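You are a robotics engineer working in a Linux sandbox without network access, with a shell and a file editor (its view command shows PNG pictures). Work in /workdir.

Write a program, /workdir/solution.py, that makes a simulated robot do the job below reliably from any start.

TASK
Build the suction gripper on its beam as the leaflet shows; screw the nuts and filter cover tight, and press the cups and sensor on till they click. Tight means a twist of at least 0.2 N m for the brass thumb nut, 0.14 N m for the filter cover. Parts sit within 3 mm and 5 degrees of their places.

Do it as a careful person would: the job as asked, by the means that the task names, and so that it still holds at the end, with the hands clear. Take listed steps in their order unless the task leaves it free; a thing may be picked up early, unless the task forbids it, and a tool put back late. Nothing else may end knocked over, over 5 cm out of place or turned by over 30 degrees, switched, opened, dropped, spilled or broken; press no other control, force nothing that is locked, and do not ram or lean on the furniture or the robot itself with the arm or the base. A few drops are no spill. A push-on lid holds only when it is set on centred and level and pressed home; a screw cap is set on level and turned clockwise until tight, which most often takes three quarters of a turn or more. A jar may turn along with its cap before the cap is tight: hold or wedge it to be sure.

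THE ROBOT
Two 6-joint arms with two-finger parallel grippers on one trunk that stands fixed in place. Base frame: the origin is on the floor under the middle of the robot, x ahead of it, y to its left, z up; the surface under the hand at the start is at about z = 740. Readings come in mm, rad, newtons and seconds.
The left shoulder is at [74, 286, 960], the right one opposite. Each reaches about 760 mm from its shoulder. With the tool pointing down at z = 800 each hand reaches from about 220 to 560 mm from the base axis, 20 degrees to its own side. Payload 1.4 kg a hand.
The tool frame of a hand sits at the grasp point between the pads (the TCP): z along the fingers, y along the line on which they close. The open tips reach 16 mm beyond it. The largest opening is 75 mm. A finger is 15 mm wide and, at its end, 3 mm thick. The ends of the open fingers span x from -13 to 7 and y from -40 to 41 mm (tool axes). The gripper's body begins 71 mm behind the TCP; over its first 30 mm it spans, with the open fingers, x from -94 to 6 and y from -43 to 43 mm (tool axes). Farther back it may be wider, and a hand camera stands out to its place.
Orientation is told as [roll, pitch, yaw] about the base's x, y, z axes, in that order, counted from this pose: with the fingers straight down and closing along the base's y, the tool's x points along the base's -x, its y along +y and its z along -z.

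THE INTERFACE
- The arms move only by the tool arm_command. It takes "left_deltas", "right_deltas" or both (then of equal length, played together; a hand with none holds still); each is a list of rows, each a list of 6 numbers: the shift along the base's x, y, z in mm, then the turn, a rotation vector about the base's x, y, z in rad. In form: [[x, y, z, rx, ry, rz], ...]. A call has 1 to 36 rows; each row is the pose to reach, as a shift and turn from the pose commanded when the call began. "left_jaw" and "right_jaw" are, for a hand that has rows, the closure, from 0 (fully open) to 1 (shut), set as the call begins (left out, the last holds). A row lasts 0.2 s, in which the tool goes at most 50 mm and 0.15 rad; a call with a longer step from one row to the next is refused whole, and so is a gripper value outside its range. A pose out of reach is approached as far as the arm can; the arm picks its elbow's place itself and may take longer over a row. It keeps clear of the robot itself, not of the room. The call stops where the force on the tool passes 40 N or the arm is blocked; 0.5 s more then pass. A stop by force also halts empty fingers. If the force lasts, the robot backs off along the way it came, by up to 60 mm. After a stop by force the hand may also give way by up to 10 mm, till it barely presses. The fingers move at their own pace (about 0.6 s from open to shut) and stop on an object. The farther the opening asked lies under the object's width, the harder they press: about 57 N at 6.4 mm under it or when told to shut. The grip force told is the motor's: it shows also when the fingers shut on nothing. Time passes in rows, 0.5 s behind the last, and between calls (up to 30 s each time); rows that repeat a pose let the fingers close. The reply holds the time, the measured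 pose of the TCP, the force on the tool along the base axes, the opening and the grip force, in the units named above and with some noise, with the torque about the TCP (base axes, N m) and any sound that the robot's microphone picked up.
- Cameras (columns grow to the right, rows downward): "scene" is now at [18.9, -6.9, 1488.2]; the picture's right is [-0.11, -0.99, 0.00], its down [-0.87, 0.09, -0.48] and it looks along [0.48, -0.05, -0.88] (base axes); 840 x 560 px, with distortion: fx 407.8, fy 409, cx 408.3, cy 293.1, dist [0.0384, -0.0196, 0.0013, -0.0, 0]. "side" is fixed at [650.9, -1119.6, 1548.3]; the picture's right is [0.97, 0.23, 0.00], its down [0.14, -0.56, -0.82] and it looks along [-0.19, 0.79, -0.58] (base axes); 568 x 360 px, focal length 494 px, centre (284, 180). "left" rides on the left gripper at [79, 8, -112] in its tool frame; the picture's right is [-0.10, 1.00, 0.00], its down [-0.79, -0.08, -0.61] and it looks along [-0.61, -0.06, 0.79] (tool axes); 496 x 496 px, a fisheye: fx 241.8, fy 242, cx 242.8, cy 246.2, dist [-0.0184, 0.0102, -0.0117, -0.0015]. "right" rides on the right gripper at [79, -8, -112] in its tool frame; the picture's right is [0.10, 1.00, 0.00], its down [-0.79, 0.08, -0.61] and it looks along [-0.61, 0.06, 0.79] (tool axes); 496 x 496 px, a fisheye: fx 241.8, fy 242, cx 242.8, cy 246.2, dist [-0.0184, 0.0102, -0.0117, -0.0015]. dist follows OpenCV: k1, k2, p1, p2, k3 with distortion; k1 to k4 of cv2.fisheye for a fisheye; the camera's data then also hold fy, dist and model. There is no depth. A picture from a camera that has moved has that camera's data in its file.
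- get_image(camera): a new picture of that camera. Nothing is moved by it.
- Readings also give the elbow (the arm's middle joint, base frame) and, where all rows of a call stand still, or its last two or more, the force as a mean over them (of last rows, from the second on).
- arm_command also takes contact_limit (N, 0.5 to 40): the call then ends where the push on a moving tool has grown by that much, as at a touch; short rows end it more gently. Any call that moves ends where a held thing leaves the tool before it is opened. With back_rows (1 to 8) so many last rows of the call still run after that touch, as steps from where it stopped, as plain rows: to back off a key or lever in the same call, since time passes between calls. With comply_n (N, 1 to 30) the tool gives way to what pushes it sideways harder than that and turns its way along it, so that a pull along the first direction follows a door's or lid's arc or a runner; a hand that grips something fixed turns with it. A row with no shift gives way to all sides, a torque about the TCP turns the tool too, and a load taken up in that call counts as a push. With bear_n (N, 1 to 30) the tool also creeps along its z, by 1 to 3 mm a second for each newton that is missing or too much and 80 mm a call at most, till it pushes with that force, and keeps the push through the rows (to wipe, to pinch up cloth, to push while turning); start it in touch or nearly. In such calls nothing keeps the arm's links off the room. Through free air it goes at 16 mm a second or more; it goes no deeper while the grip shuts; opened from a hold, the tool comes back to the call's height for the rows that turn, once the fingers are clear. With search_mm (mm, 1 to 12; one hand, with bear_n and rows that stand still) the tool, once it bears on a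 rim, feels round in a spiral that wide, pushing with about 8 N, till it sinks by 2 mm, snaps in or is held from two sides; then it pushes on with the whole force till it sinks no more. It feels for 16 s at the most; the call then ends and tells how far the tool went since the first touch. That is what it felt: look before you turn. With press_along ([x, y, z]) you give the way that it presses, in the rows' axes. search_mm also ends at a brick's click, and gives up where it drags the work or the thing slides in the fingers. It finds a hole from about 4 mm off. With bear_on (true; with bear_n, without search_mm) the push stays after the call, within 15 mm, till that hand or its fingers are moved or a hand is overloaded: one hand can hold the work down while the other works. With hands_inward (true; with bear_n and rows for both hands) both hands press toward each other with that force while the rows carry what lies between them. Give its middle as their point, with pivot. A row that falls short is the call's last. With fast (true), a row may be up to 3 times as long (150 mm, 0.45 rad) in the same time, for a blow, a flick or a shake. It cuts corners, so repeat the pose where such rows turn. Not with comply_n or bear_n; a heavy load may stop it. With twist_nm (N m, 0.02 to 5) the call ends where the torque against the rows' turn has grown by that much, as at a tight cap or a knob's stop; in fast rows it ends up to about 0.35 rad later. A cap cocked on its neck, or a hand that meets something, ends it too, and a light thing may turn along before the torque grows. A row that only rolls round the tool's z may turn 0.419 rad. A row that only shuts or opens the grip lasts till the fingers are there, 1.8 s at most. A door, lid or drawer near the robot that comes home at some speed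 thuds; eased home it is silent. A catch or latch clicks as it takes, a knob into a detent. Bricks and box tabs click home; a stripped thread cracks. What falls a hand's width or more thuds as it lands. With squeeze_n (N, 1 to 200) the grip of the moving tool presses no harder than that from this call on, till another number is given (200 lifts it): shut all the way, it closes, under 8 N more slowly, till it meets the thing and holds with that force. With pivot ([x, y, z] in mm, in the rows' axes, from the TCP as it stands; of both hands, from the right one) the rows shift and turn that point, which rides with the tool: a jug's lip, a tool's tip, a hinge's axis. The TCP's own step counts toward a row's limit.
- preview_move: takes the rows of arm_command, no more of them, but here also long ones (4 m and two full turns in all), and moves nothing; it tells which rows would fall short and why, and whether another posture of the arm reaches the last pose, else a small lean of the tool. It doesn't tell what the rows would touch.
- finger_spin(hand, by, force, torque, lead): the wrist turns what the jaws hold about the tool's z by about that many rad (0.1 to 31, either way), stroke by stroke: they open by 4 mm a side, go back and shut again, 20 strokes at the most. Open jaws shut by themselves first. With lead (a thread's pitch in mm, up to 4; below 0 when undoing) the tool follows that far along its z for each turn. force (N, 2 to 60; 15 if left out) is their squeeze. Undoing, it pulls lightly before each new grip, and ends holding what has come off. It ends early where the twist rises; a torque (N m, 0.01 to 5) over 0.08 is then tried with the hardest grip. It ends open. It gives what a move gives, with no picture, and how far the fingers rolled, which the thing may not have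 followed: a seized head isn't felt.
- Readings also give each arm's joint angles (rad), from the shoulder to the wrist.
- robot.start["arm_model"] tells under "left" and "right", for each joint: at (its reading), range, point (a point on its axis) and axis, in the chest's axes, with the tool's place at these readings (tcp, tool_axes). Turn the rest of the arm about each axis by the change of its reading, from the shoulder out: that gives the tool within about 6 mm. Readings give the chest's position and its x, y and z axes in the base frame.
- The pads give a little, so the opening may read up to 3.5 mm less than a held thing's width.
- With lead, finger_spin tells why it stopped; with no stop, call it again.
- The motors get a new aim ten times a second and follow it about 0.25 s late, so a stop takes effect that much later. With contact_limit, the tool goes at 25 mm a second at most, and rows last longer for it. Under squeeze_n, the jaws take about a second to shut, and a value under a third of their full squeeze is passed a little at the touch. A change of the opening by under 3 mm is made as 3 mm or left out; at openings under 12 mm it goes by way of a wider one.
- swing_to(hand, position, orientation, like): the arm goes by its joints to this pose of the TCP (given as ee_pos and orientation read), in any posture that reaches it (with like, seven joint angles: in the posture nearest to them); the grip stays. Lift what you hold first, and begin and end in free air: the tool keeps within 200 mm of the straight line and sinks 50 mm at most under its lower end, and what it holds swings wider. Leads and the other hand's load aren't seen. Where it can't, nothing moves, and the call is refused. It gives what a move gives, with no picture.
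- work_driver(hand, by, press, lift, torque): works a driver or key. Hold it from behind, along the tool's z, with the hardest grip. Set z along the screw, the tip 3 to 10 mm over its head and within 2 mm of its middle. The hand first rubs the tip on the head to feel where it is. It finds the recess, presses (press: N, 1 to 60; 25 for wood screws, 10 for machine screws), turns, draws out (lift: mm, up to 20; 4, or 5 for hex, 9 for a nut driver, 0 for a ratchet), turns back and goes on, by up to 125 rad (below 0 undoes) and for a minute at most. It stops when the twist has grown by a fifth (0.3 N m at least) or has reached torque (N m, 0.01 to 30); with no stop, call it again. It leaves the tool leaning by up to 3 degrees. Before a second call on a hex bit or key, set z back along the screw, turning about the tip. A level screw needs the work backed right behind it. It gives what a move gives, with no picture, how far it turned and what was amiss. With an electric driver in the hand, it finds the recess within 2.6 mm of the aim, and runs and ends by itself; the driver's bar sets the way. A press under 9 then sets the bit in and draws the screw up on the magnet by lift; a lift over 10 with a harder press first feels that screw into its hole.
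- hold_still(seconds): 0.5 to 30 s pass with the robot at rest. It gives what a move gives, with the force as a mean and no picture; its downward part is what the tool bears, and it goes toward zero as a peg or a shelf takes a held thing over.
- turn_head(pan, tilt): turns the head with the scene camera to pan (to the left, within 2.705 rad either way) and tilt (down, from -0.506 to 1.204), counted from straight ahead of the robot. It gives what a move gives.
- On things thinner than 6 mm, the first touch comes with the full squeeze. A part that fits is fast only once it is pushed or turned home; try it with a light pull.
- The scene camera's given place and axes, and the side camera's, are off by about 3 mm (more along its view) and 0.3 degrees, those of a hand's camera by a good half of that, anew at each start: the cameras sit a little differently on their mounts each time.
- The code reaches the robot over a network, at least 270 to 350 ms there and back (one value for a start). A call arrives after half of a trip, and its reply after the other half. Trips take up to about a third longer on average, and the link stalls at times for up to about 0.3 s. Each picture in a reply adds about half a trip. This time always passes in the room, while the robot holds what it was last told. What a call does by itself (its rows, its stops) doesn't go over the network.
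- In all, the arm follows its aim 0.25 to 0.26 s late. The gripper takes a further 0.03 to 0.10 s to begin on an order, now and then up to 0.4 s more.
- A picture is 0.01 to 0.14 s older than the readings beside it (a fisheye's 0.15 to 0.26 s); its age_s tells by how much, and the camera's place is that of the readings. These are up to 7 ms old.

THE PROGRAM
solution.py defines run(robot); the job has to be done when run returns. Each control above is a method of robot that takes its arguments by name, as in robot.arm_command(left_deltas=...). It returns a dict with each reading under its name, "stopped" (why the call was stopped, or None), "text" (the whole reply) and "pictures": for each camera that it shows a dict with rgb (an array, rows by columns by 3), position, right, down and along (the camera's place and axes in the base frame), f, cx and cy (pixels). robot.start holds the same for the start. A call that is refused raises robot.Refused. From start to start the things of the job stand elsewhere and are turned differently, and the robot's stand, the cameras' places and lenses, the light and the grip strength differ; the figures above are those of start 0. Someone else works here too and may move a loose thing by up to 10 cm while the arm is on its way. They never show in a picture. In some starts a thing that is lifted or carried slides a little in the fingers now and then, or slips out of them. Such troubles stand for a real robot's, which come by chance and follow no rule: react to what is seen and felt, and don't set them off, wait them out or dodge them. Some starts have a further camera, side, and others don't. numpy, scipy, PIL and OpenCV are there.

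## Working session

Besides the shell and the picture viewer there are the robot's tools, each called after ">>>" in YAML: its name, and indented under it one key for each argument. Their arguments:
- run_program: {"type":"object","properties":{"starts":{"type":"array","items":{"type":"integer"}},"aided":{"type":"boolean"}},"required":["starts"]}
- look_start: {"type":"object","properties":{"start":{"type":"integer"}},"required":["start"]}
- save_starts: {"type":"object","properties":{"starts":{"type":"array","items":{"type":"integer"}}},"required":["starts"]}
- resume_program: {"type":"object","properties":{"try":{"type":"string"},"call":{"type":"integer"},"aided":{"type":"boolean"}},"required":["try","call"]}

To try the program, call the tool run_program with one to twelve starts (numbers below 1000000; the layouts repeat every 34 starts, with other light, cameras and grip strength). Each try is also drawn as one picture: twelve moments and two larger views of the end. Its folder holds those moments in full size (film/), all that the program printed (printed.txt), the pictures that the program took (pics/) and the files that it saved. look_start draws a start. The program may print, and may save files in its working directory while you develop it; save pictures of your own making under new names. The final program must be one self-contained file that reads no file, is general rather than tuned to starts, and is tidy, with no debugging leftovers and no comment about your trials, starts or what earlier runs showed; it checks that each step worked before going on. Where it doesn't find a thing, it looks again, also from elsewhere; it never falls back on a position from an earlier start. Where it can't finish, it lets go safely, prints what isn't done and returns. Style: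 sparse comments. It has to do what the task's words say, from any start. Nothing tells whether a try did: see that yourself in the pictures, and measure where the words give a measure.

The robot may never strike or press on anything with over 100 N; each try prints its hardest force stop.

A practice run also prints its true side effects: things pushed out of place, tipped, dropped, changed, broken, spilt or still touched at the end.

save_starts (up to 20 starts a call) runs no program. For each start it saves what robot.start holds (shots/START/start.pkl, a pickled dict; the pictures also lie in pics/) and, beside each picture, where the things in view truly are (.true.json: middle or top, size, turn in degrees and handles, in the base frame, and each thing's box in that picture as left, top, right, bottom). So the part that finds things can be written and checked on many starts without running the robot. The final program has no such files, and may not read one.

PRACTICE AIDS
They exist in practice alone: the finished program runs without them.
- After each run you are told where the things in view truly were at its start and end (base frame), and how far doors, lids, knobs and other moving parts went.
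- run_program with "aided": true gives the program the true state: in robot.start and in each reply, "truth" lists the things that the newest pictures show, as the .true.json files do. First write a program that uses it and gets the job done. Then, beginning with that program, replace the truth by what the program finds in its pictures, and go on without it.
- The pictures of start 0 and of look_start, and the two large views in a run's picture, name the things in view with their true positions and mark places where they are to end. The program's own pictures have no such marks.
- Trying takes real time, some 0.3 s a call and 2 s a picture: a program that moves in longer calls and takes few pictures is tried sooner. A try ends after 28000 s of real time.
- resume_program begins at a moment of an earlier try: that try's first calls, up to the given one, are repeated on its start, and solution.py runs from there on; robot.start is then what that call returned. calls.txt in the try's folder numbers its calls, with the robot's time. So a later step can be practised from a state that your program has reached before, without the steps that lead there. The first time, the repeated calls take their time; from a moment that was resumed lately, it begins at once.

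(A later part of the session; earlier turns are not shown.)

```bash
cd /workdir; cat src/50_plan.py
```

```text
# ---------------------------------------------------------------- planning

GRIP = (1.0, 0, 8)              # tool axes: the middle of a hold
TIP = (6.0, 0, 15.5)            # where the shut fingers press
PINCH = (2.0, 0, 14.5)          # and a hold with their very ends
LEAN_STEP = rad(5)
LEANS, HEADINGS = np.arange(-7, 14) * LEAN_STEP, rad(np.arange(-180, 180, 7.5))
RELAY = 3.0                     # cost of setting a part down and taking it up again

# A handle closes along one of the part's axes, or on something round where the axis is None.
Handle = namedtuple("Handle", "point axis width cost lift reach roll", defaults=(0, 0, GRIP, 0))
HANDLES = {
    "cross arm": [Handle((0, y, 22), 0, 22, cost) for y, cost in ((0, 0), (-28, 2), (28, 2), (-56, 6), (56, 6))]
    + [Handle((0, y, 35), None, 10.6, 7) for y in (-NIPPLE_Y, NIPPLE_Y)],
    "nut": [Handle((0, 0, 13), None, 25.5), Handle((0, 0, 13), None, 25.5, 2, 4.5), Handle((0, 0, 7), 2, 13.9, 5)],
    "cup": [Handle((0, 0, 13), None, 22.8), Handle((0, 0, 13), None, 22.8, 2, 5.5), Handle((0, 0, 11.5), 2, 23, 5)],
    "filter": [Handle((0, 0, 16), None, 16), Handle((0, 0, 16), None, 16, 2, 5.5), Handle((0, 0, 11), 2, 22, 4)],
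    "cover": [Handle((0, 0, 24), None, 29.6), Handle((0, 0, 17.7), 2, 35.4, 4)],
    "sensor": [Handle((0, 0, 20), 1, 33.8), Handle((0, 0, 20), 0, 18, 0.5), Handle((0, 0, 15), 2, 29.8, 3)],
}
HANDLES["cup"] += [Handle((0, 0, 13), None, 22.8, 6 + abs(a) / 15, lift, PINCH, rad(a))
                   for a in (0, 15, -15, 30, -30, 45, -45) for lift in (2, 6.5)]
Hold = namedtuple("Hold", "arm handle opening point headings costs")
Move = namedtuple("Move", "cost part hold heading lean seat spot end_heading end_lean raked", defaults=(None,) * 9)
NO_MOVE = Move(np.inf)


def cheapest(moves):
    return min(moves, key=lambda move: move.cost, default=NO_MOVE)


def lowest_index(costs):
    return np.unravel_index(costs.argmin(), costs.shape)


def grasp_pose(point, heading, lean, reach=GRIP, roll=0.0):
    return tool_pose(point, heading, lean, roll) @ pose(None, np.negative(reach))


def heading_and_lean(T):
    along = T[:3, 2] @ rz(yaw_of(T))
    return yaw_of(T), np.arctan2(along[0], -along[2])


@functools.lru_cache(None)
def hand_cloud(hand, opening, closed=None):
    """Points on the fingers, open and closed, on the gripper's body, the camera and the wrist, in tool axes."""
    z = np.arange(16, -72, -3.0)
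    back, front, thick = (np.interp(-z, -FINGER[:, 0], FINGER[:, k]) for k in (1, 2, 3))
    faces = [0 * z + opening / 2, thick + opening / 2] + ([0 * z + closed / 2] if closed else [])
    fingers = [np.c_[x, s * y, z] for s in (-1, 1) for x in (back, front) for y in faces]
    tips = corners((-0.5, 2, 4.5), (-opening / 2 - 1, opening / 2 + 1), [16])
    across = np.linspace(-44, 44, 15)
    body = [corners(np.linspace(-94, 13, 16), across, [-69]), corners((-94, 13), across, (-76, -84, -92, -100)),
            corners(np.linspace(-82, 1, 8), (-44, 44), (-84, -100))]
    camera = apply(nominal_mount(SIDE[hand]), corners((-12, -4, 4, 12), (-12, -4, 4, 12), (-22, -10, 2)))
    wrist = WRIST + 58 * unit(corners(*[(-3, -1, 1, 3)] * 3))
    return np.vstack(fingers + [tips] + body + [camera, wrist]).astype(np.float32)


class Relief:
    """Height map of the table, widened by several margins."""

    MARGINS = (0, 2.5, 5, 7.5, 10)

    def __init__(self, world, without=(), ghosts=()):
        heights, bodies = world.ground(), world.bodies(*without, *world.leaflet) + list(ghosts)
        for body in bodies:
            draw(heights, body)
        self.levels, self.wall = [cv2.dilate(heights, disc(margin)) for margin in self.MARGINS], world.wall
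        self.roofs = [body for body in bodies if isinstance(body, Seat) and body.kind == "cross arm"]

    def overhang(self, part):
        """The cost of lifting a part from beside or under the cross arms."""
        X = apply(part.T, part.shape.edges(UP)[0])
        X = X[X[:, 2] < TABLE + BEAM_TOP + 5]
        X[:, 2] = TABLE + BEAM_TOP + 5
        room = min([roof.shape.distance(apply(inv(roof.T), X)).min(initial=99) for roof in self.roofs] + [99])
        return np.inf if room < 1 and part.centre[2] < TABLE + BEAM_TOP else 0.1 * max(8 - room, 0)**2

    @staticmethod
    def place(poses, cloud):
        poses = poses.astype(np.float32)
        return cloud @ poses[:, :3, :3].transpose(0, 2, 1) + poses[:, None, :3, 3]

    def clearance(self, poses, cloud):
        """Room round the cloud at each pose; room under it counts for more than room beside it."""
        X = self.place(poses, cloud)
        (i, j), z = cells(X), X[..., 2]
        room, near = np.full(z.shape, 12.0), z - self.levels[-1][i, j] < 5
        i, j, z = i[near], j[near], z[near]
        room[near] = np.min([np.hypot(max(margin - CELL / 2, 0), 2.5 * np.maximum(z - heights[i, j], 0))
                             for margin, heights in zip(self.MARGINS, self.levels)], 0)
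        return np.minimum(room.min(1), 0.5 * (self.wall - X[..., 1].max(1)))

    def headroom(self, poses, cloud):
        X = self.place(poses, cloud)
        return (X[..., 2] - cv2.dilate(self.levels[-1], disc(10))[cells(X)]).min(1)


def lean_cost(lean):
    return ((lean - rad(18)) / rad(28))**2


def rate(arm, relief, point, headings, gaps, reach=GRIP, fine=False, roll=0.0):
    """How awkward it is to have the hand at a point, for each heading and lean; fine work wants a well bent elbow."""
    T = np.tile(np.eye(4), (len(headings), len(LEANS), 1, 1))
    leaning = np.array([tool_pose(0, 0, lean, roll)[:3, :3] for lean in LEANS])
    T[..., :3, :3] = np.array([rz(h) for h in headings])[:, None] @ leaning
    T[..., :3, 3] = point - T[..., :3, :3] @ reach
    slack = np.minimum(arm.slack(T), arm.slack(raised(T, 30)) + 0.06)
    room = np.zeros(slack.shape)
    room[slack > 0.12] = relief.clearance(T[slack > 0.12], hand_cloud(arm.name, *map(round, gaps)))
    turn = wrap(headings - bearing(point - shoulder(arm.name)))[:, None]
    costs = lean_cost(LEANS) + (turn / rad(75))**2 + 20 * np.maximum(0.45 - slack, 0)**2 + 0.14 * np.maximum(7.5 - room, 0)**2
    costs = costs + 12 * np.maximum((1.1 if fine else 0.95) - inverse(arm.name, T)[..., 2], 0)**2
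    eye = (T @ arm.seat)[..., :3, 3]
    costs = costs + 0.05 * np.maximum(46 - platform_gap(eye), 0)**2 + 4 * behind_platform(eye, point)
    for spot, heading, lean in arm.failures:
        if norm(spot[:2] - point[:2]) < 25:
            costs = costs + 4 * np.exp(-(wrap(headings - heading)[:, None] / rad(35))**2 - ((LEANS - lean) / rad(20))**2)
    return np.where(room > 1.5, costs, np.inf)


def closings(part, handle):
    """Where the fingers take a handle, and the headings at which they close level on it."""
    point, axis = apply(part.T, handle.point), part.T[:3, 2]
    point[2] = max(point[2], apply(part.T, part.shape.hull)[:, 2].min() + 12.5) + handle.lift
    if handle.axis is None:
        return point, HEADINGS if abs(axis[2]) > 0.97 else bearing(axis) + np.array([0, np.pi])
    across = part.T[:3, handle.axis]
    return point, bearing(across) + np.array([-0.5, 0.5] if abs(across[2]) < 0.25 else []) * np.pi


def tippings(part, heading, roll=0.0):
    """Ways to set down a part held at this heading: lean steps to make, the tip that leaves it at rest, and the cost."""
    ahead, aside, up = part.T[:3, 2] @ rz(heading)
    if roll:
        return [(-steps, 0.0, 0.5 * (steps - abs(roll) / rad(25))**2) for steps in range(4)]
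    if part.upright or abs(aside) > 0.3:
        return [(0, 0.0, 0.0)]
    ways = []
    for rest in (0, np.pi / 2, -np.pi / 2, np.pi):
        tip = wrap(np.arctan2(ahead, up) - rest)
        for steps in range(-len(LEANS) + 1, len(LEANS)):
            short = abs(tip - steps * LEAN_STEP)
            if short < rad(19) and abs(steps) <= abs(tip) / LEAN_STEP + 0.5:
                ways.append((steps, tip, (short / rad(14))**2))
    return ways


def astride(part, heading):
    """A cross arm that lies along the heading with a foot on either side of the part."""
    top = apply(part.T, part.shape.hull)[:, 2].max()
    return Part("cross arm", pose(rz(heading + np.pi / 2), (*part.centre[:2], top + 1 - BAR_FOOT)))


def stepped(costs, steps):
    """Costs over the leans, read so many steps further on."""
    k = np.arange(len(LEANS)) + steps
    return np.where((k >= 0) & (k < len(LEANS)), costs[..., k % len(LEANS)], np.inf)


class Planner:
    """Chooses hands, holds and places for the things as they stand now."""

    def __init__(self, world, arms):
        self.world, self.arms, self.relief, self.placings = world, arms, Relief(world), {}

    def holds(self, part, relief):
        found, best, overhang = [], np.inf, relief.overhang(part)
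        for handle, (spare, extra) in itertools.product(HANDLES[part.kind], ((16, 0), (9, 1.5))):
            point, headings = closings(part, handle)
            extra += handle.cost + overhang
            standing = len(headings) > 2
            if len(headings) == 0 or extra == np.inf or (best < extra + 1 if standing else handle.reach == PINCH):
                continue
            trailing = (part.centre - point)[:2] @ [np.cos(headings), np.sin(headings)] < -15
            for arm in self.arms:
                gaps = handle.width + spare, handle.width - 2
                costs = rate(arm, relief, point, headings, gaps, handle.reach, roll=handle.roll) + extra
                costs[np.ix_(trailing, LEANS > rad(31))] = np.inf
                if np.isfinite(costs.min()):
                    found.append(Hold(arm, handle, handle.width + spare, point, headings, costs))
                    best = min(best, costs.min())
        return found

    def effort(self, part, relief):
        """The cost of the easiest hold on a part."""
        return min([hold.costs.min() for hold in self.holds(part, relief)] + [np.inf])

    def placing(self, seat, arm, handle, turn):
        """Headings and costs for holding a part at its seat, with room to turn it to and fro."""
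        key = seat, arm, handle, turn
        if key not in self.placings:
            point, headings = closings(Part(seat.kind, seat.home @ pose(rz(turn))), handle)
            costs = sum(rate(arm, self.relief, point, headings + swing, [handle.width + 12], fine=True) for swing in (-0.22, 0.22))
            self.placings[key] = headings, costs + 3.0 * (LEANS < 0)
        return self.placings[key]

    def ease(self, seat):
        handles = [handle for handle in HANDLES[seat.kind] if handle.cost < 3]
        return min(self.placing(seat, arm, handle, 0)[1].min() + handle.cost for arm in self.arms for handle in handles)

    def direct(self, part, holds, seat):
        """The best way to carry a part to its seat in one hold."""
        moves = []
        for hold in [hold for hold in holds if part.upright and hold.handle.reach == GRIP]:
            if part.kind in ROUND:
                headings, costs = self.placing(seat, hold.arm, hold.handle, 0)
                total = hold.costs.min(0) + costs.min(0)
                k = total.argmin()
                moves.append(Move(total[k], part, hold, hold.headings[hold.costs[:, k].argmin()], LEANS[k],
                                  seat, None, headings[costs[:, k].argmin()], LEANS[k]))
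            for turn in (0, np.pi) if hold.handle.axis is not None and hold.handle.cost < 3 else ():
                headings, costs = self.placing(seat, hold.arm, hold.handle, turn)
                i, k = lowest_index(hold.costs + costs)
                moves.append(Move(hold.costs[i, k] + costs[i, k], part, hold, hold.headings[i], LEANS[k],
                                  seat, None, headings[i], LEANS[k]))
        return cheapest(moves)

    def ghosts(self, kind, bars=None):
        """What will stand on the beam, or on some of its cross arms, by the last part of a kind."""
        order = list(NEEDED)
        return [seat for seat in self.world.seats if not seat.filled and order.index(seat.kind) <= order.index(kind)
                and (bars is None or any(abs(seat.p[1] - bar.p[1]) < 20 for bar in bars))]

    def spots(self, without):
        """Free places on the table, and a map of the room round each cell."""
        taken = np.zeros(GRID.shape[:2], np.float32)
        for body in self.world.bodies(without) + self.ghosts("sensor"):
            draw(taken, body)
        room = cv2.distanceTransform(((taken == 0) & self.world.top).astype(np.uint8), cv2.DIST_L2, 5) * CELL
        merit = np.where((room > 27) & (REACH.min(0) < 620), np.minimum(room, 50) - 0.04 * abs(REACH - 470).mean(0), -99)
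        found = []
        while merit.max() > -99 and len(found) < 22:
            found.append(GRID[lowest_index(-merit)])
            merit[norm(GRID - found[-1], axis=-1) < 50] = -99
        return found, room

    def onward(self, part, relief, seats):
        """What it will cost to bring a part to one of the seats from where it would then rest."""
        holds, ease = self.holds(part, relief), min([*map(self.ease, seats), 50])
        relays = 2 + 2 * round(tilt_of(part.T) / (np.pi / 2))
        costs = [hold.costs.min() + relays * RELAY + ease for hold in holds] + [np.inf]
        if part.upright:
            return min(costs + [self.direct(part, holds, seat).cost for seat in seats])
        for hold in holds:
            for heading, row in zip(hold.headings, hold.costs) if len(hold.headings) == 2 else ():
                costs += [(row + stepped(lean_cost(LEANS), steps)).min() + cost + RELAY + ease
                          for steps, tip, cost in tippings(part, heading)
                          if (ry(-tip) @ rz(-heading) @ part.T[:3, 2])[2] > 0.9]
        return min(costs)

    def puts(self, part, holds, spots):
        """Ways to set a part down elsewhere: the move, the part at rest there, and a key for its like."""
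        relief, headings, tables = Relief(self.world, [part]), HEADINGS[::2], {}
        for hold in holds:
            spins = part.kind in ROUND and len(hold.headings) > 2
            for i in [None] if spins else np.argsort(hold.costs.min(1))[:2]:
                rows = hold.costs.argmin(0) if spins else np.full(len(LEANS), i)
                pick, heading = hold.costs[rows, np.arange(len(LEANS))], hold.headings[rows[0]]
                local = pose(rz(-heading)) @ shifted(part.T, -hold.point)
                for steps, tip, extra in tippings(part, heading, hold.handle.roll):
                    if not np.isfinite((pick + stepped(0 * LEANS, steps)).min()):
                        continue
                    tipped = pose(ry(-steps * LEAN_STEP)) @ local
                    height = max(round(0.5 - apply(tipped, part.shape.hull)[:, 2].min() / 2) * 2 - 1, 13)
                    rest = ry(-tip) @ local[:3, :3]
                    plain = part.kind in ROUND and rest[2, 2] > 0.9
                    for n, spot in enumerate(spots):
                        key = hold.arm, n, height, hold.opening, hold.handle.reach
                        if key not in tables:
                            tables[key] = rate(hold.arm, relief, np.r_[spot, TABLE + height], headings, [hold.opening], key[-1])
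                        total = pick + stepped(tables[key], steps) + extra + RELAY
                        for j in [lowest_index(total)[0]] if plain else np.flatnonzero(np.isfinite(total.min(1))):
                            k, R = total[j].argmin(), rz(headings[j])
                            move = Move(total[j, k], part, hold, hold.headings[rows[k]], LEANS[k],
                                        None, spot, headings[j], LEANS[k] + steps * LEAN_STEP)
                            xy = spot + R[:2] @ apply(tipped, part.shape.centre)
                            yield move, R @ rest, xy, (n, plain or tuple(np.round(5 * R @ rest)[:, 1:].flat))

    def relocation(self, part, holds, seats, in_the_way=False):
        """The best way to set a part down where it is easier to take to one of the seats."""
        later, (spots, room) = Relief(self.world, [part], self.ghosts(part.kind)), self.spots(None if in_the_way else part)
        outline, ease = part.shape.edges(UP)[0], min([*map(self.ease, seats), 50])
        best, known, staying = NO_MOVE, {}, self.onward(part, later, seats)
        for move, R, xy, key in sorted(self.puts(part, holds, spots), key=lambda put: put[0].cost):
            if move.cost + ease >= best.cost:
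                break
            if move.cost + ease + (RELAY + 2) * (R[2, 2] < 0.9) >= best.cost:
                continue
            if key not in known:
                there = self.world.resting(part.kind, R, xy)
                free = room[cells(apply(there.T, outline))].min()
                known[key] = min(self.onward(there, later, seats), 99) + (max(36 - free, 0) / 14)**2 if free > 10 else np.inf
            if known[key] < min(staying, 99) - 1 or in_the_way:
                best = cheapest([best, move._replace(cost=move.cost + known[key])])
        return best

    def open_seats(self, kind):
        return [seat for seat in self.world.seats if seat.kind == kind and not seat.filled]

    def clearing(self, part):
        """The best way to get a part away from where it is."""
        return self.relocation(part, self.holds(part, Relief(self.world, [part])), self.open_seats(part.kind), True)

    def unloading(self, arm, part, handle):
        """The best way to set down a part that is in the hand."""
        heading, lean = heading_and_lean(arm.tool)
        costs = np.where(abs(LEANS - lean) == abs(LEANS - lean).min(), 0, np.inf)[None]
        hold = Hold(arm, handle, handle.width + 14, apply(arm.tool, handle.reach), np.array([heading]), costs)
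        return self.relocation(part, [hold], self.open_seats(part.kind), True)

    def next_move(self, kind):
        parts, seats = [part for part in self.world.loose if part.kind == kind], self.open_seats(kind)
        holds = [self.holds(part, Relief(self.world, [part])) for part in parts]
        effort = np.array([min([hold.costs.min() for hold in ways] + [200]) for ways in holds])
        direct = [[self.direct(part, ways, seat) for seat in seats] for part, ways in zip(parts, holds)]
        relayed = effort[:, None] + RELAY + np.minimum([self.ease(seat) for seat in seats], 200)
        costs = np.minimum([[move.cost for move in row] for row in direct], relayed + 1.5)
        due = np.array([seat.p[0] > max(other.p[0] for other in seats) - 50 for seat in seats])
        later = [self.effort(part, Relief(self.world, [part], self.ghosts(kind))) for part in parts]
        urge = np.minimum(later, effort + 20) - effort
        pairs = [(i, j) for i, j in zip(*linear_sum_assignment(costs * (1 + 0.2 * due) - np.outer(urge, due)))]
        for i, j in sorted(pairs, key=lambda p: (not due[p[1]], costs[p] - urge[p[0]])):
            move = direct[i][j]
            if move.cost > relayed[i, j] + 0.5:
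                move = cheapest([move, self.relocation(parts[i], holds[i], [seats[j]])])
            if np.isfinite(move.cost):
                return self.rescue(move) or move
        neighbours = {other for part in parts for other in self.world.loose
                      if other is not part and norm(other.centre - part.centre) < other.shape.radius + 50}
        return cheapest(map(self.clearing, [*parts, *neighbours]))

    def rescue(self, move):
        """A move for a part that this cross arm and what goes on it would shut in, or that is out of reach."""
        if move.seat is None or move.part.kind != "cross arm":
            return None
        bars, bare = self.world.bars + [move.seat], Relief(self.world, self.world.loose)
        for part in sorted(self.world.loose, key=lambda part: part.p[0]):
            if part is not move.part and part.centre[0] > self.world.beam.p[0] - 150:
                later = self.effort(part, Relief(self.world, [part], self.ghosts(part.kind, bars)))
                if later > 4 and (later > self.effort(part, Relief(self.world, [part])) + 1.5 or self.effort(part, bare) > 7):
                    best = self.raking(part) if self.effort(part, bare) > 14 and part.kind != "cross arm" else NO_MOVE
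                    best = best if best.cost < 60 else self.clearing(part)
                    if best.cost < (60 if best.raked else 40):
                        return best
        return None

    def raking(self, part):
        """The best way to pull a far part nearer between the feet of a cross arm that is held by its end."""
        relief, moves = Relief(self.world, [part]), []
        arm = min(self.arms, key=lambda arm: norm(part.centre - shoulder(arm.name)))
        holds = [(bar, hold, ((bar.centre - hold.point)[:2] @ [np.cos(hold.headings), np.sin(hold.headings)]).argmax())
                 for bar in self.world.loose if bar.kind == "cross arm" and bar.upright
                 for hold in self.holds(bar, Relief(self.world, [bar]))
                 if hold.arm is arm and hold.handle.axis == 0 and hold.handle.point[1]]
        radial = bearing(part.centre - shoulder(arm.name))
        for heading, length in itertools.product(radial + rad(np.arange(-45, 46, 7.5)), (28, 56)):
            rake, way, costs = astride(part, heading), rz(heading)[:, 0], 0 * LEANS
            cloud = np.vstack([apply(rake.T, rake.shape.edges(UP)[0]), apply(part.T, part.shape.edges(UP)[0]) + 3 * UP])
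            for pull in range(0, 91, 15):
                costs = np.maximum(costs, rate(arm, relief, rake.p + 22 * UP - (length + pull) * way, np.array([heading]), [22])[0])
                room = relief.clearance(pose(None, -pull * way)[None], cloud)[0]
                costs = costs + (0.05 * max(7.5 - room, 0)**2 if room > 1.5 else np.inf)
                if not np.isfinite(costs.min()):
                    break
                if pull >= 30:
                    there = Part(part.kind, shifted(part.T, -pull * way))
                    after = min(self.effort(there, relief), 20) + 0.1 * (norm(there.centre - shoulder(arm.name)) - 650)
                    for bar, hold, i in [entry for entry in holds if abs(entry[1].handle.point[1]) == length]:
                        total = hold.costs[i] - hold.handle.cost + costs + 2 * lean_cost(LEANS) + after
                        k = total.argmin()
                        moves.append(Move(total[k], bar, hold, hold.headings[i], LEANS[k], None, there.centre[:2], heading, LEANS[k], part))
        return cheapest(moves)

    def stance(self, point, seat):
        """The best hand for pressing at a point, with its heading and lean."""
        relief = Relief(self.world, [seat])
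        tables = [rate(arm, relief, point, HEADINGS, [0], TIP, True) + 6 * np.maximum(rad(30) - LEANS, 0) for arm in self.arms]
        n, i, k = lowest_index(np.array(tables))
        if not np.isfinite(tables[n][i, k]):
            raise Trouble(f"no room to press the {seat.kind}")
        return self.arms[n], HEADINGS[i], LEANS[k]

    def sweep(self, seat, opening):
        """The best hand and lean for screwing a part, and the headings between which it turns."""
        relief, point, best = Relief(self.world, [seat]), apply(seat.home, HANDLES[seat.kind][0].point), (np.inf,)
        for arm in self.arms:
            costs = rate(arm, relief, point, HEADINGS, [opening]) + 3.0 * (LEANS < 0)
            for steps in range(3, 17):
                window = np.array([np.roll(costs, -n, 0) for n in range(steps + 1)])
                total = window.max(0) + window.mean(0) + 3 * (16 / steps - 1)
                i, k = lowest_index(total)
                if total[i, k] < best[0]:
                    best = total[i, k], arm, LEANS[k], HEADINGS[i] + steps * rad(7.5), HEADINGS[i]
        if not np.isfinite(best[0]):
            raise Trouble(f"no room to turn the {seat.kind}")
        return best[1:]
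```

```bash
cd /workdir; cat src/40_world.py; cat src/20_models.py
```

```text
# ---------------------------------------------------------------- the table

CELL = 2.5
GRID = np.stack(np.meshgrid(np.arange(100, 1020, CELL), np.arange(-620, 620, CELL), indexing="ij"), -1)
REACH = np.array([norm(GRID - shoulder(hand)[:2], axis=-1) for hand in SIDE])
OTHER, WOOD, GREY, GOLD, RED, BLUE = range(6)
KINDS_BY_TINT = {BLUE: ["cross arm"], GOLD: ["nut", "sensor"], RED: ["cup"], GREY: ["cover", "filter"]}
TILTS = {"nut": (45, 90, 135), "cup": (80,), "filter": (90,), "cover": (90,)}


def cells(X):
    ij = np.clip(np.round((X[..., :2] - GRID[0, 0]) / CELL).astype(int), 0, np.array(GRID.shape[:2]) - 1)
    return ij[..., 0], ij[..., 1]


def platform_gap(X):
    return np.hypot(np.maximum(X[..., 0] - PLATFORM[0], 0), np.maximum(X[..., 2] - PLATFORM[1], 0))


def disc(radius):
    n = int(radius / CELL + 0.5)
    return (np.hypot(*np.mgrid[-n:n + 1, -n:n + 1]) * CELL <= radius + 0.5).astype(np.uint8)


def tint_of(colour):
    r, g, b = np.moveaxis(colour, -1, 0)
    rules = [(r > 1.6 * g + 4, RED), (b > 1.5 * r + 6, BLUE), ((g > 1.6 * b + 4) & (r > g), GOLD),
             (b > 0.84 * r, GREY), (g > 70, WOOD)]
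    return np.select(*zip(*rules), OTHER).astype(np.uint8)


class Level:
    """What some views show at each cell of a level, apart from the bodies already known."""

    def __init__(self, views, height, area, known, top):
        self.views, self.area = views, area
        self.points = np.c_[GRID[area], np.full(area.sum(), TABLE + height)]
        self.tints, self.greens, self.weights = [], [], []
        for view in views:
            uv = np.zeros(GRID.shape)
            uv[area] = view.project(self.points)
            colour = sample(view.image, uv)[area]
            self.tints.append(tint_of(colour))
            self.greens.append(colour[:, 1].copy())
            D = self.points - view.eye
            far, ground = norm(D, axis=1), self.points - D * (height - 1) / D[:, 2:]
            self.weights.append(view.shows(self.points) * np.minimum(280 / far, 1.4)**3 * (far < 560) * top[cells(ground)])
        self.doubt = 0.02 + 0.12 * sum(self.weights)
        self.explain(known)

    def explain(self, bodies):
        for view, tints, greens, weights in zip(self.views, self.tints, self.greens, self.weights):
            k = np.flatnonzero(weights)
            D = self.points[k] - view.eye
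            depth, colour, who = cast(bodies, view.eye, unit(D))
            k, far, depth, colour = (a[who != -1] for a in (k, norm(D, axis=1), depth, colour))
            alike = (tints[k] != GREY) | ((greens[k] > 0.58 * colour[:, 1]) & (greens[k] < 1.25 * colour[:, 1]))
            weights[k[(depth < far) | ((tint_of(colour) == tints[k]) & alike)]] = 0

    def share(self, tint):
        votes = np.zeros(self.area.shape, np.float32)
        votes[self.area] = sum(w * (t == tint) for t, w in zip(self.tints, self.weights)) / (sum(self.weights) + self.doubt)
        return votes


def find_rectangle(votes, width, length, yaws, rim=8):
    """The rectangle that stands out best from its rim: how well, and its pose on the table."""
    n = int((np.hypot(width, length) / 2 + rim) / CELL) + 1
    spots, best = np.moveaxis(np.mgrid[-n:n + 1, -n:n + 1], 0, -1) * CELL, (-1, None)
    for yaw in yaws:
        out = (abs(spots @ rz(yaw)[:2, :2]) - [width / 2, length / 2]).max(-1)
        inner = np.clip(0.5 - out / CELL, 0, 1)
        ring = np.clip(0.5 - (out - rim) / CELL, 0, 1) - inner
        merit = cv2.filter2D(votes, -1, inner / inner.sum() - 0.7 * ring / ring.sum(), borderType=cv2.BORDER_CONSTANT)
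        ij = np.unravel_index(merit.argmax(), merit.shape)
        if merit[ij] > best[0]:
            best = merit[ij], pose(rz(yaw), (*GRID[ij], TABLE))
    return best


def draw(heights, body):
    """Raises a height map to the top of each of the body's solids."""
    for solid in body.shape.solids:
        X = apply(body.T, solid.hull)
        lo, hi = cells(X.min(0) - CELL), cells(X.max(0) + CELL)
        patch = heights[lo[0]:hi[0] + 1, lo[1]:hi[1] + 1]
        outline = cv2.convexHull(np.round((X[:, :2] - GRID[lo])[:, ::-1] / CELL * 16).astype(np.int32))
        inside = cv2.fillConvexPoly(np.zeros(patch.shape, np.uint8), outline, 1, shift=4) > 0
        patch[inside] = np.maximum(patch[inside], X[:, 2].max())


class World:
    def __init__(self, beam):
        self.beam, self.seats = beam, seats_on(beam)
        self.plates, self.leaflet, self.loose, self.blobs, self.vacated = [], [], [], [], []
        self.top, self.wall = np.ones(GRID.shape[:2], bool), np.inf

    @property
    def fitted(self):
        return [seat for seat in self.seats if seat.filled]

    @property
    def bars(self):
        return [seat for seat in self.fitted if seat.kind == "cross arm"]

    @property
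    def marks(self):
        """The things whose places are known best."""
        return [self.beam] + [seat for seat in self.seats if seat.fast and seat.kind in ("cross arm", "nut")]

    def bodies(self, *without):
        return [b for b in [self.beam] + self.plates + self.leaflet + self.loose + self.fitted if b not in without]

    def around(self, body, reach=150):
        return [b for b in self.bodies(body) if norm(b.centre - body.centre) < b.shape.radius + body.shape.radius + reach]

    def missing(self, kind):
        return max(NEEDED[kind] - sum(p.kind == kind for p in self.loose + self.fitted), 0)

    def ground(self):
        """Heights of the table, the robot's own platform and the leaflet."""
        heights = np.where(GRID[..., 0] < PLATFORM[0], PLATFORM[1], TABLE).astype(np.float32)
        heights[GRID[..., 0] < 108] = 1000
        for body in self.leaflet:
            foot = (GRID - body.p[:2]) @ rz(yaw_of(body.T))[:2, :2]
            under = (foot[..., 0] > -3) & (abs(foot[..., 1]) < body.shape.hull[:, 1].max() + 3)
            heights[under] += np.minimum((foot[under, 0] + 3) * np.tan(LEAFLET_SLOPE), 270)
        return heights

    def map_table(self, views):
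        """Finds the table's top, the leaflet and the plates."""
        everywhere = np.ones(GRID.shape[:2], bool)
        level = Level(views, 1, everywhere, [self.beam], everywhere)
        wood, grey = level.share(WOOD), level.share(GREY)
        _, labels, stats, _ = cv2.connectedComponentsWithStats(cv2.erode((wood > 0.5).astype(np.uint8), disc(4)))
        outline = cv2.findNonZero((labels == 1 + stats[1:, cv2.CC_STAT_AREA].argmax()).astype(np.uint8))
        self.wall = GRID[0, outline[..., 0].max(), 1] + 2 * CELL
        outline = np.round(cv2.boxPoints(cv2.minAreaRect(outline))).astype(np.int32)
        self.top = cv2.dilate(cv2.fillConvexPoly(np.zeros(wood.shape, np.uint8), outline, 1), disc(4)) > 0
        foot = np.minimum(np.roll(grey, -2, 0), np.roll(wood, 3, 0)) * (abs(GRID[..., 0] - self.beam.p[0] - 150) < 120)
        merit, T = find_rectangle(foot, 8, 420, rad(np.arange(-20, 20.1, 0.5)))
        note('leaflet',merit,T[:3,3])
        self.leaflet = [Body(LEAFLET, T @ pose(ry(-LEAFLET_SLOPE), (-4, 0, 0)))] if merit > 0.25 else []
        votes, self.plates = Level(views, PLATE_TOP, self.top, [self.beam] + self.leaflet, self.top).share(GREY), []
        for shape in PLATES:
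            merit, T = find_rectangle(votes, *np.ptp(shape.hull, axis=0)[:2], rad(np.arange(0, 180, 3)))
            if merit > 0.5:
                plate = Body(shape, T)
                locate(self.best_views(views, plate.centre, 4), plate, self.bodies(), [2, 2, 0.01, 1e-4, 1e-4, 0.03], (4, 3, 2))
                self.plates.append(plate)
                footprint = np.zeros_like(votes)
                draw(footprint, plate)
                votes[footprint > 0] = 0

    def best_views(self, views, point, count):
        """The nearest views with a free sight of the point, from different sides."""
        ring = point + corners((-12, 12), (-12, 12), (0, 8))
        known, ranked, chosen = self.bodies(), [], []
        for view in views:
            far = norm(ring - view.eye, axis=1)
            clear = view.shows(ring) & (cast(known, view.eye, unit(ring - view.eye))[0] > far - 10)
            if clear.mean() > 0.6:
                ranked.append((clear.mean()**2 / far.mean(), view))
        while ranked and len(chosen) < count:
            ranked.sort(key=lambda r: r[0])
            chosen.append(ranked.pop()[1])
            way = unit(chosen[-1].eye - point)
            ranked = [(w * min(1, 0.55 + 0.6 * norm(unit(v.eye - point) - way)), v) for w, v in ranked]
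        return chosen

    def resting(self, kind, R, xy, floor=0):
        """A part turned by R with its middle over xy: on the table or a plate, or on a higher floor."""
        shape = SHAPES[kind]
        on_plate = any(p.shape.distance(apply(inv(p.T), [[*xy, TABLE + 4]]))[0] < 0 for p in self.plates)
        z = TABLE + (floor or PLATE_TOP * on_plate) - (shape.hull @ R[2]).min()
        return Part(kind, pose(R, (*(xy - R[:2] @ shape.centre), z)))

    def guesses(self, kind, xy, yaw, usual, floor):
        """Ways in which a part may rest, each with the spread of its fit."""
        flat, turning, free = [5, 5, 0.01, 1e-4, 1e-4, 1e-4], [5, 5, 0.01, 1e-4, 1e-4, 0.2], [5, 5, 2, 0.15, 0.15, 0.25]
        ways = [rz(a) for a in np.arange(12) * np.pi / 6]
        if kind == "cross arm":
            turns = [(rz(yaw), turning)] if usual else [(rz(yaw) @ ry(rad(a)), free) for a in (90, -90, 110, -110)]
        elif kind == "sensor":
            faces = (ry(np.pi / 2), np.eye(3), rx(np.pi)) if usual else (rx(np.pi / 2),)
            turns = [(R @ face, turning) for face in faces for R in ways[:6 if abs(face[2, 2]) > 0.5 else 12]]
        elif usual:
            turns = [(np.eye(3), flat)] + [(rx(np.pi), flat)] * (kind in ("nut", "cup"))
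        else:
            turns = [(R @ ry(rad(a)), free) for a in TILTS[kind] for R in ways] + [(rx(np.pi), flat)] * (kind == "cover")
        return [(self.resting(kind, R, xy, floor), spread) for R, spread in turns]

    def identify(self, views, kinds, xy, yaw, floor):
        """The kind and pose that best explain the edges round a spot: score and part."""
        views = self.best_views(views, np.r_[xy, TABLE + floor + 12], 3)
        others = [b for b in self.bodies() if norm(b.centre[:2] - xy) < b.shape.radius + 150]
        best = (0.0, None)
        for usual in (True, False):
            for kind in kinds if best[0] < 0.7 else ():
                tried = [(locate(views[:1], part, others, spread, (6, 4, 3, 2)), part, spread)
                         for part, spread in self.guesses(kind, xy, yaw, usual, floor)]
                for _, part, spread in sorted(tried, key=lambda t: -t[0])[:6]:
                    locate(views[::-1], part, others, spread, (4, 3, 2))
                    score = locate(views, part, others, np.minimum(spread, [1, 1, 1, 0.05, 0.05, 0.05]), (3, 2))
                    score -= 0.1 * (not usual or part.T[2, 2] < -0.9) + 0.06 * max(abs(self.support_gap(part, others)) - 1.5, 0)
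                    best = max(best, (score, part), key=lambda b: b[0])
        if best[1] and best[1].kind == "sensor" and sum(seam(view, best[1]) for view in views) < -0.03:
            best[1].T = best[1].flipped.T
        return best

    @staticmethod
    def support_gap(part, others):
        """How far a part floats over what is under and round it; below 0 where it overlaps."""
        X = apply(part.T, np.vstack([part.shape.hull, part.shape.centre]))
        return min([X[:, 2].min() - TABLE] + [b.shape.distance(apply(inv(b.T), X)).min() for b in others])

    def search(self, views):
        """Adds the parts that the views show and that are not yet known, on the table and on the work."""
        (taken, work), self.blobs = np.zeros((2, *self.top.shape), np.float32), []
        for body in self.leaflet:
            draw(taken, body)
        draw(work, self.beam)
        top = cv2.erode(self.top.astype(np.uint8), disc(3)) > 0
        area = top & (cv2.dilate(taken, disc(6)) == 0) & (work == 0) & (REACH.min(0) < 740)
        for body in self.bars:
            draw(work, body)
        found = self.search_level(Level(views, 12, area, self.bodies(), top), KINDS_BY_TINT)
        if self.missing("filter") or self.missing("cover"):
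            found += self.search_level(Level(views, 22, area, self.bodies(), top), [GREY])
        for floor in (BEAM_TOP, BEAM_TOP - BAR_FOOT + BAR_TOP) if self.bars else ():
            area = cv2.dilate((abs(work - TABLE - floor) < 1).astype(np.uint8), disc(8)) > 0
            tints = [tint for tint in (GOLD, RED) if any(map(self.missing, KINDS_BY_TINT[tint]))]
            found += self.search_level(Level(views, floor + 9, area, self.bodies(), top), tints, floor) if tints else []
        return found

    def search_level(self, level, tints, floor=0):
        taken, spot, found = np.zeros(GRID.shape[:2], np.float32), disc(7), []
        for part in self.loose:
            draw(taken, part)
        for tint in tints:
            kinds, untried = KINDS_BY_TINT[tint], (cv2.dilate(taken, disc(4)) == 0).astype(np.float32)
            for _ in range(NEEDED[kinds[0]] + (9 if tint == GREY else 5)):
                votes = level.share(tint) * untried
                dense = cv2.filter2D(votes, -1, spot / spot.sum())
                if dense.max() < (0.4 if tint == GREY else 0.5) or (tint == GREY and not any(map(self.missing, kinds))):
                    break
                if tint == BLUE:
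                    merit, T = find_rectangle(votes, 22, 140, rad(np.arange(0, 180, 6)))
                    xy, yaw = T[:2, 3], yaw_of(T)
                    if merit < 0.3:
                        break
                else:
                    xy, yaw = GRID[np.unravel_index(dense.argmax(), dense.shape)], 0.0
                    for _ in range(4):
                        w = (votes > 0.6 * dense.max()) * (norm(GRID - xy, axis=-1) < 24) + 1e-12
                        xy = np.tensordot(w, GRID, 2) / w.sum()
                score, part = self.identify(level.views, kinds, xy, yaw, floor)
                note('  blob', kinds, floor, xy, float(dense.max()), score, part and (part.kind, part.centre.round(1), round(np.degrees(tilt_of(part.T)))))
                untried[norm(GRID - xy, axis=-1) < 20] = 0
                if part and score + 0.4 * dense.max() > (0.62 if self.missing(part.kind) and not floor else 0.75):
                    part.score = score
                    self.loose.append(part)
                    found.append(part)
                    level.explain([part])
                else:
                    self.blobs.append((score + 0.4 * dense.max(), kinds, xy))
        return found

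    def suspects(self):
        """Spots of the right colour for a missing part at which the last search made out nothing."""
        blobs = sorted(self.blobs, key=lambda blob: -blob[0])
        return [xy for merit, kinds, xy in blobs if merit > 0.33 and any(map(self.missing, kinds))]

    def absent(self, view, part, fit):
        """Whether a view shows plainly that the part is not where it was."""
        if fit.count < 15 or fit.score > 0.4:
            return False
        points = apply(fit.D @ part.T, part.shape.centre + 0.6 * (part.shape.edges(UP)[0] - part.shape.centre))
        points = points[view.shows(points)]
        _, colour, who = cast([part.moved(fit.D)] + self.around(part), view.eye, unit(points - view.eye))
        if (who == 0).sum() < 20:
            return False
        seen = sample(view.image, view.project(points[who == 0])[None])[0]
        glare = seen[:, 1] > 1.2 * COLOUR["table"][1]
        agree = np.mean(glare | (tint_of(seen) == tint_of(colour[who == 0])))
        note('   absent?', part.kind, part.centre, fit.score, fit.count, agree)
        return agree < (0.7 if fit.score < 0.08 else 0.5)

    def recheck(self, view, point, without):
        """Forgets the parts near a point that have been moved, and returns them."""
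        near = [p for p in self.loose if p is not without and norm(p.centre - point) < 130 + p.shape.radius
                and not any(norm(p.centre - place) < 6 for place in self.vacated)]
        spread = [2.5, 2.5, 1.0, 1e-4, 1e-4, 0.03]
        gone = [p for p in near if self.absent(view, p, view.fit([p], self.around(p), spread, (5, 3, 2), p.centre))]
        self.loose = [p for p in self.loose if p not in gone]
        self.vacated += [p.centre for p in gone]
        return gone


# ---------------------------------------------------------------- the things

BEAM_TOP = 44.0
STUDS = (-138.7, -46.2, 46.2, 138.7)
STUD_TOP = 68.5
FILTER_Y, FILTER_SEAT, FILTER_PIN, COVER_SEAT = -198.2, 54.8, 69.2, 48.5
SENSOR_Y, SENSOR_PIN = 198.0, 53.5
BAR_FOOT, BAR_TOP = 9.4, 21.4
NIPPLE_Y, NIPPLE_FOOT, NIPPLE_TOP = 56.15, 38.5, 46.7
PLATE_TOP, LEAFLET_SLOPE = 8.0, rad(60)


def lathe(paint, profile, xy=(0, 0)):
    return [Cone(paint, xy, z0, z1, r0, r1) for (z0, r0), (z1, r1) in zip(profile, profile[1:]) if z1 > z0]


def spot(paint, z, r, xy=(0, 0)):
    return Cone(paint, xy, z - 0.05, z + 0.05, r)


def beam_shape():
    solids = [Box("alu", (-15, 15), (-220, 220), (14.4, BEAM_TOP)), Box("jig", (-26, 26), (-236.2, 236.2), (0, 5.5))]
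    for s in (-1, 1):
        solids.append(Box("jig", (-19.9, 19.9), (s * 220.5, s * 232.2), (5.5, 24)))
        solids += [Box("jig", (u * 15.5, u * 25.1), (s * 80.2, s * 104.5), (5.5, 28)) for u in (-1, 1)]
        solids.append(Cone("steel", (0, SENSOR_Y + 10 * s), BEAM_TOP, SENSOR_PIN, 2.5))
    solids += [Cone("steel", (0, y), BEAM_TOP, STUD_TOP, 3) for y in STUDS] + [Box("steel", (15, 28), (-16, 16), (23, 35))]
    solids += lathe("black", [(BEAM_TOP, 14.3), (COVER_SEAT, 14.3), (COVER_SEAT, 11.1), (FILTER_SEAT, 11.1)], (0, FILTER_Y))
    return Shape(solids + [Cone("brass", (0, FILTER_Y), FILTER_SEAT, FILTER_PIN, 3.25)])


def cross_arm_shape():
    solids = [Box("blue", (-10.9, 10.9), (-69.7, 69.7), (10.3, 21.7)), spot("black", 21.7, 3.1)]
    for s in (-1, 1):
        xy = (0, s * NIPPLE_Y)
        solids += [Box("blue", (-10.8, 10.8), (s * 15.7, s * 20.6), (0, 10.3)), Cone("steel", xy, 21.7, 24.8, 6.9),
                   Cone("steel", xy, 24.8, NIPPLE_FOOT, 5.3), Cone("brass", xy, NIPPLE_FOOT, NIPPLE_TOP, 2.85)]
    return Shape(solids)


def plate_shape(width, length, xs, ys):
    slab = Box("plate", (-width / 2, width / 2), (-length / 2, length / 2), (0, PLATE_TOP))
    return Shape([slab] + [Cone("steel", xy, PLATE_TOP, 17, 2.2) for xy in itertools.product(xs, ys)])


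BEAM = beam_shape()
PIN = Shape(lathe("brass", [(0, 2.85), (6.6, 2.85), (8.2, 1.3)]))
PLATES = [plate_shape(86, 180, (-23, 23), (-69, -23, 23, 69)), plate_shape(95, 95, (-28, 28), (-28, 28)),
          plate_shape(56, 110, [0], (-31, 31))]
LEAFLET = Shape([Box("paper", (0, 300), (-211, 211), (-2, 0))])
BELLOWS = lathe("red", [(0, 7.2), (8.2, 7.2), (12.65, 10.8), (16.4, 7.45), (23, 11.4)])
SHAPES = {
    "cross arm": cross_arm_shape(),
    "nut": Shape(lathe("brass", [(0, 6.5), (5.8, 6.5), (5.8, 12.6), (13.9, 12.6)]) + [spot("black", z, 3.1) for z in (0, 13.9)]),
    "cup": Shape(BELLOWS + [spot("mouth", 0, 3.2)]),
    "filter": Shape(lathe("white", [(0, 8.0), (22, 8.0)]) + [spot("jig", z, 3.85) for z in (0, 22)]),
    "cover": Shape(lathe("cover", [(0, 15.75), (12.75, 15.75), (12.75, 14.8), (33.4, 14.8), (35.45, 12.85)])),
    "sensor": Shape([Box("yellow", (-9, 9), (-16.9, 16.9), (0, 29.8))]
                    + [spot("lens", 30.0, 4.6, (0, y)) for y in (-7.3, 7.3)]
                    + [spot("bore", 0.0, 2.6, (0, y)) for y in (-10, 10)]),
}
IN_HAND = {**SHAPES, "cup": Shape(BELLOWS + [spot("mouth", 23, 10.6)])}    # the fingers shade a cup's mouth
NEEDED = {"cross arm": 4, "nut": 4, "cup": 8, "filter": 1, "cover": 1, "sensor": 1}
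ROUND = ("nut", "cup", "filter", "cover")


class Part(Body):
    def __init__(self, kind, T):
        super().__init__(SHAPES[kind], T)
        self.kind, self.doubt, self.score, self.inspected = kind, 1.2, 1.0, False

    @property
    def flipped(self):
        return Part(self.kind, self.T @ twist(np.r_[0, 0, 0, np.pi, 0, 0], self.shape.centre))

    @property
    def upright(self):
        return tilt_of(self.T) < 0.2


def seam(view, sensor):
    """How plainly a view shows the seam of the sensor's case near its foot; below 0 where it is near the other end."""
    eye, heights = apply(inv(sensor.T), view.eye), np.arange(6.9, 23, 0.5)
    across = np.linspace(-0.8, 0.8, 24)
    face = ([9 * np.sign(eye[0])], 16.9 * across) if abs(eye[0]) > 0.7 * abs(eye[1]) else (9 * across, [16.9 * np.sign(eye[1])])
    X = apply(sensor.T, corners(*face, heights)).reshape(len(across), -1, 3)
    X = X[view.shows(X).all(1)]
    if len(X) < 8:
        return 0.0
    shade = np.log(sample(view.image, view.project(X))[..., :2].sum(-1) + 1).mean(0)
    dips = (shade[:-8] + shade[8:]) / 2 - shade[4:-4]
    return dips[:8].max() - dips[-8:].max()


class Seat(Part):
    """The place of a part on the beam or on a cross arm; once filled, that part."""

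    def __init__(self, kind, parent, p, R=None):
        self.parent, self.local = parent, pose(R, p)
        self.filled, self.fast, self.tries = False, False, 0
        super().__init__(kind, self.home)

    @property
    def home(self):
        return self.parent.T @ self.local


def seats_on(beam):
    foot = BEAM_TOP - BAR_FOOT
    bars = [Seat("cross arm", beam, (0, y, foot), rz(np.pi / 2)) for y in STUDS]
    return (bars + [Seat("nut", beam, (0, y, foot + BAR_TOP)) for y in STUDS]
            + [Seat("cup", bar, (0, y, NIPPLE_FOOT)) for y in (-NIPPLE_Y, NIPPLE_Y) for bar in bars]
            + [Seat("filter", beam, (0, FILTER_Y, FILTER_SEAT)), Seat("cover", beam, (0, FILTER_Y, COVER_SEAT)),
               Seat("sensor", beam, (0, SENSOR_Y, BEAM_TOP))])
```

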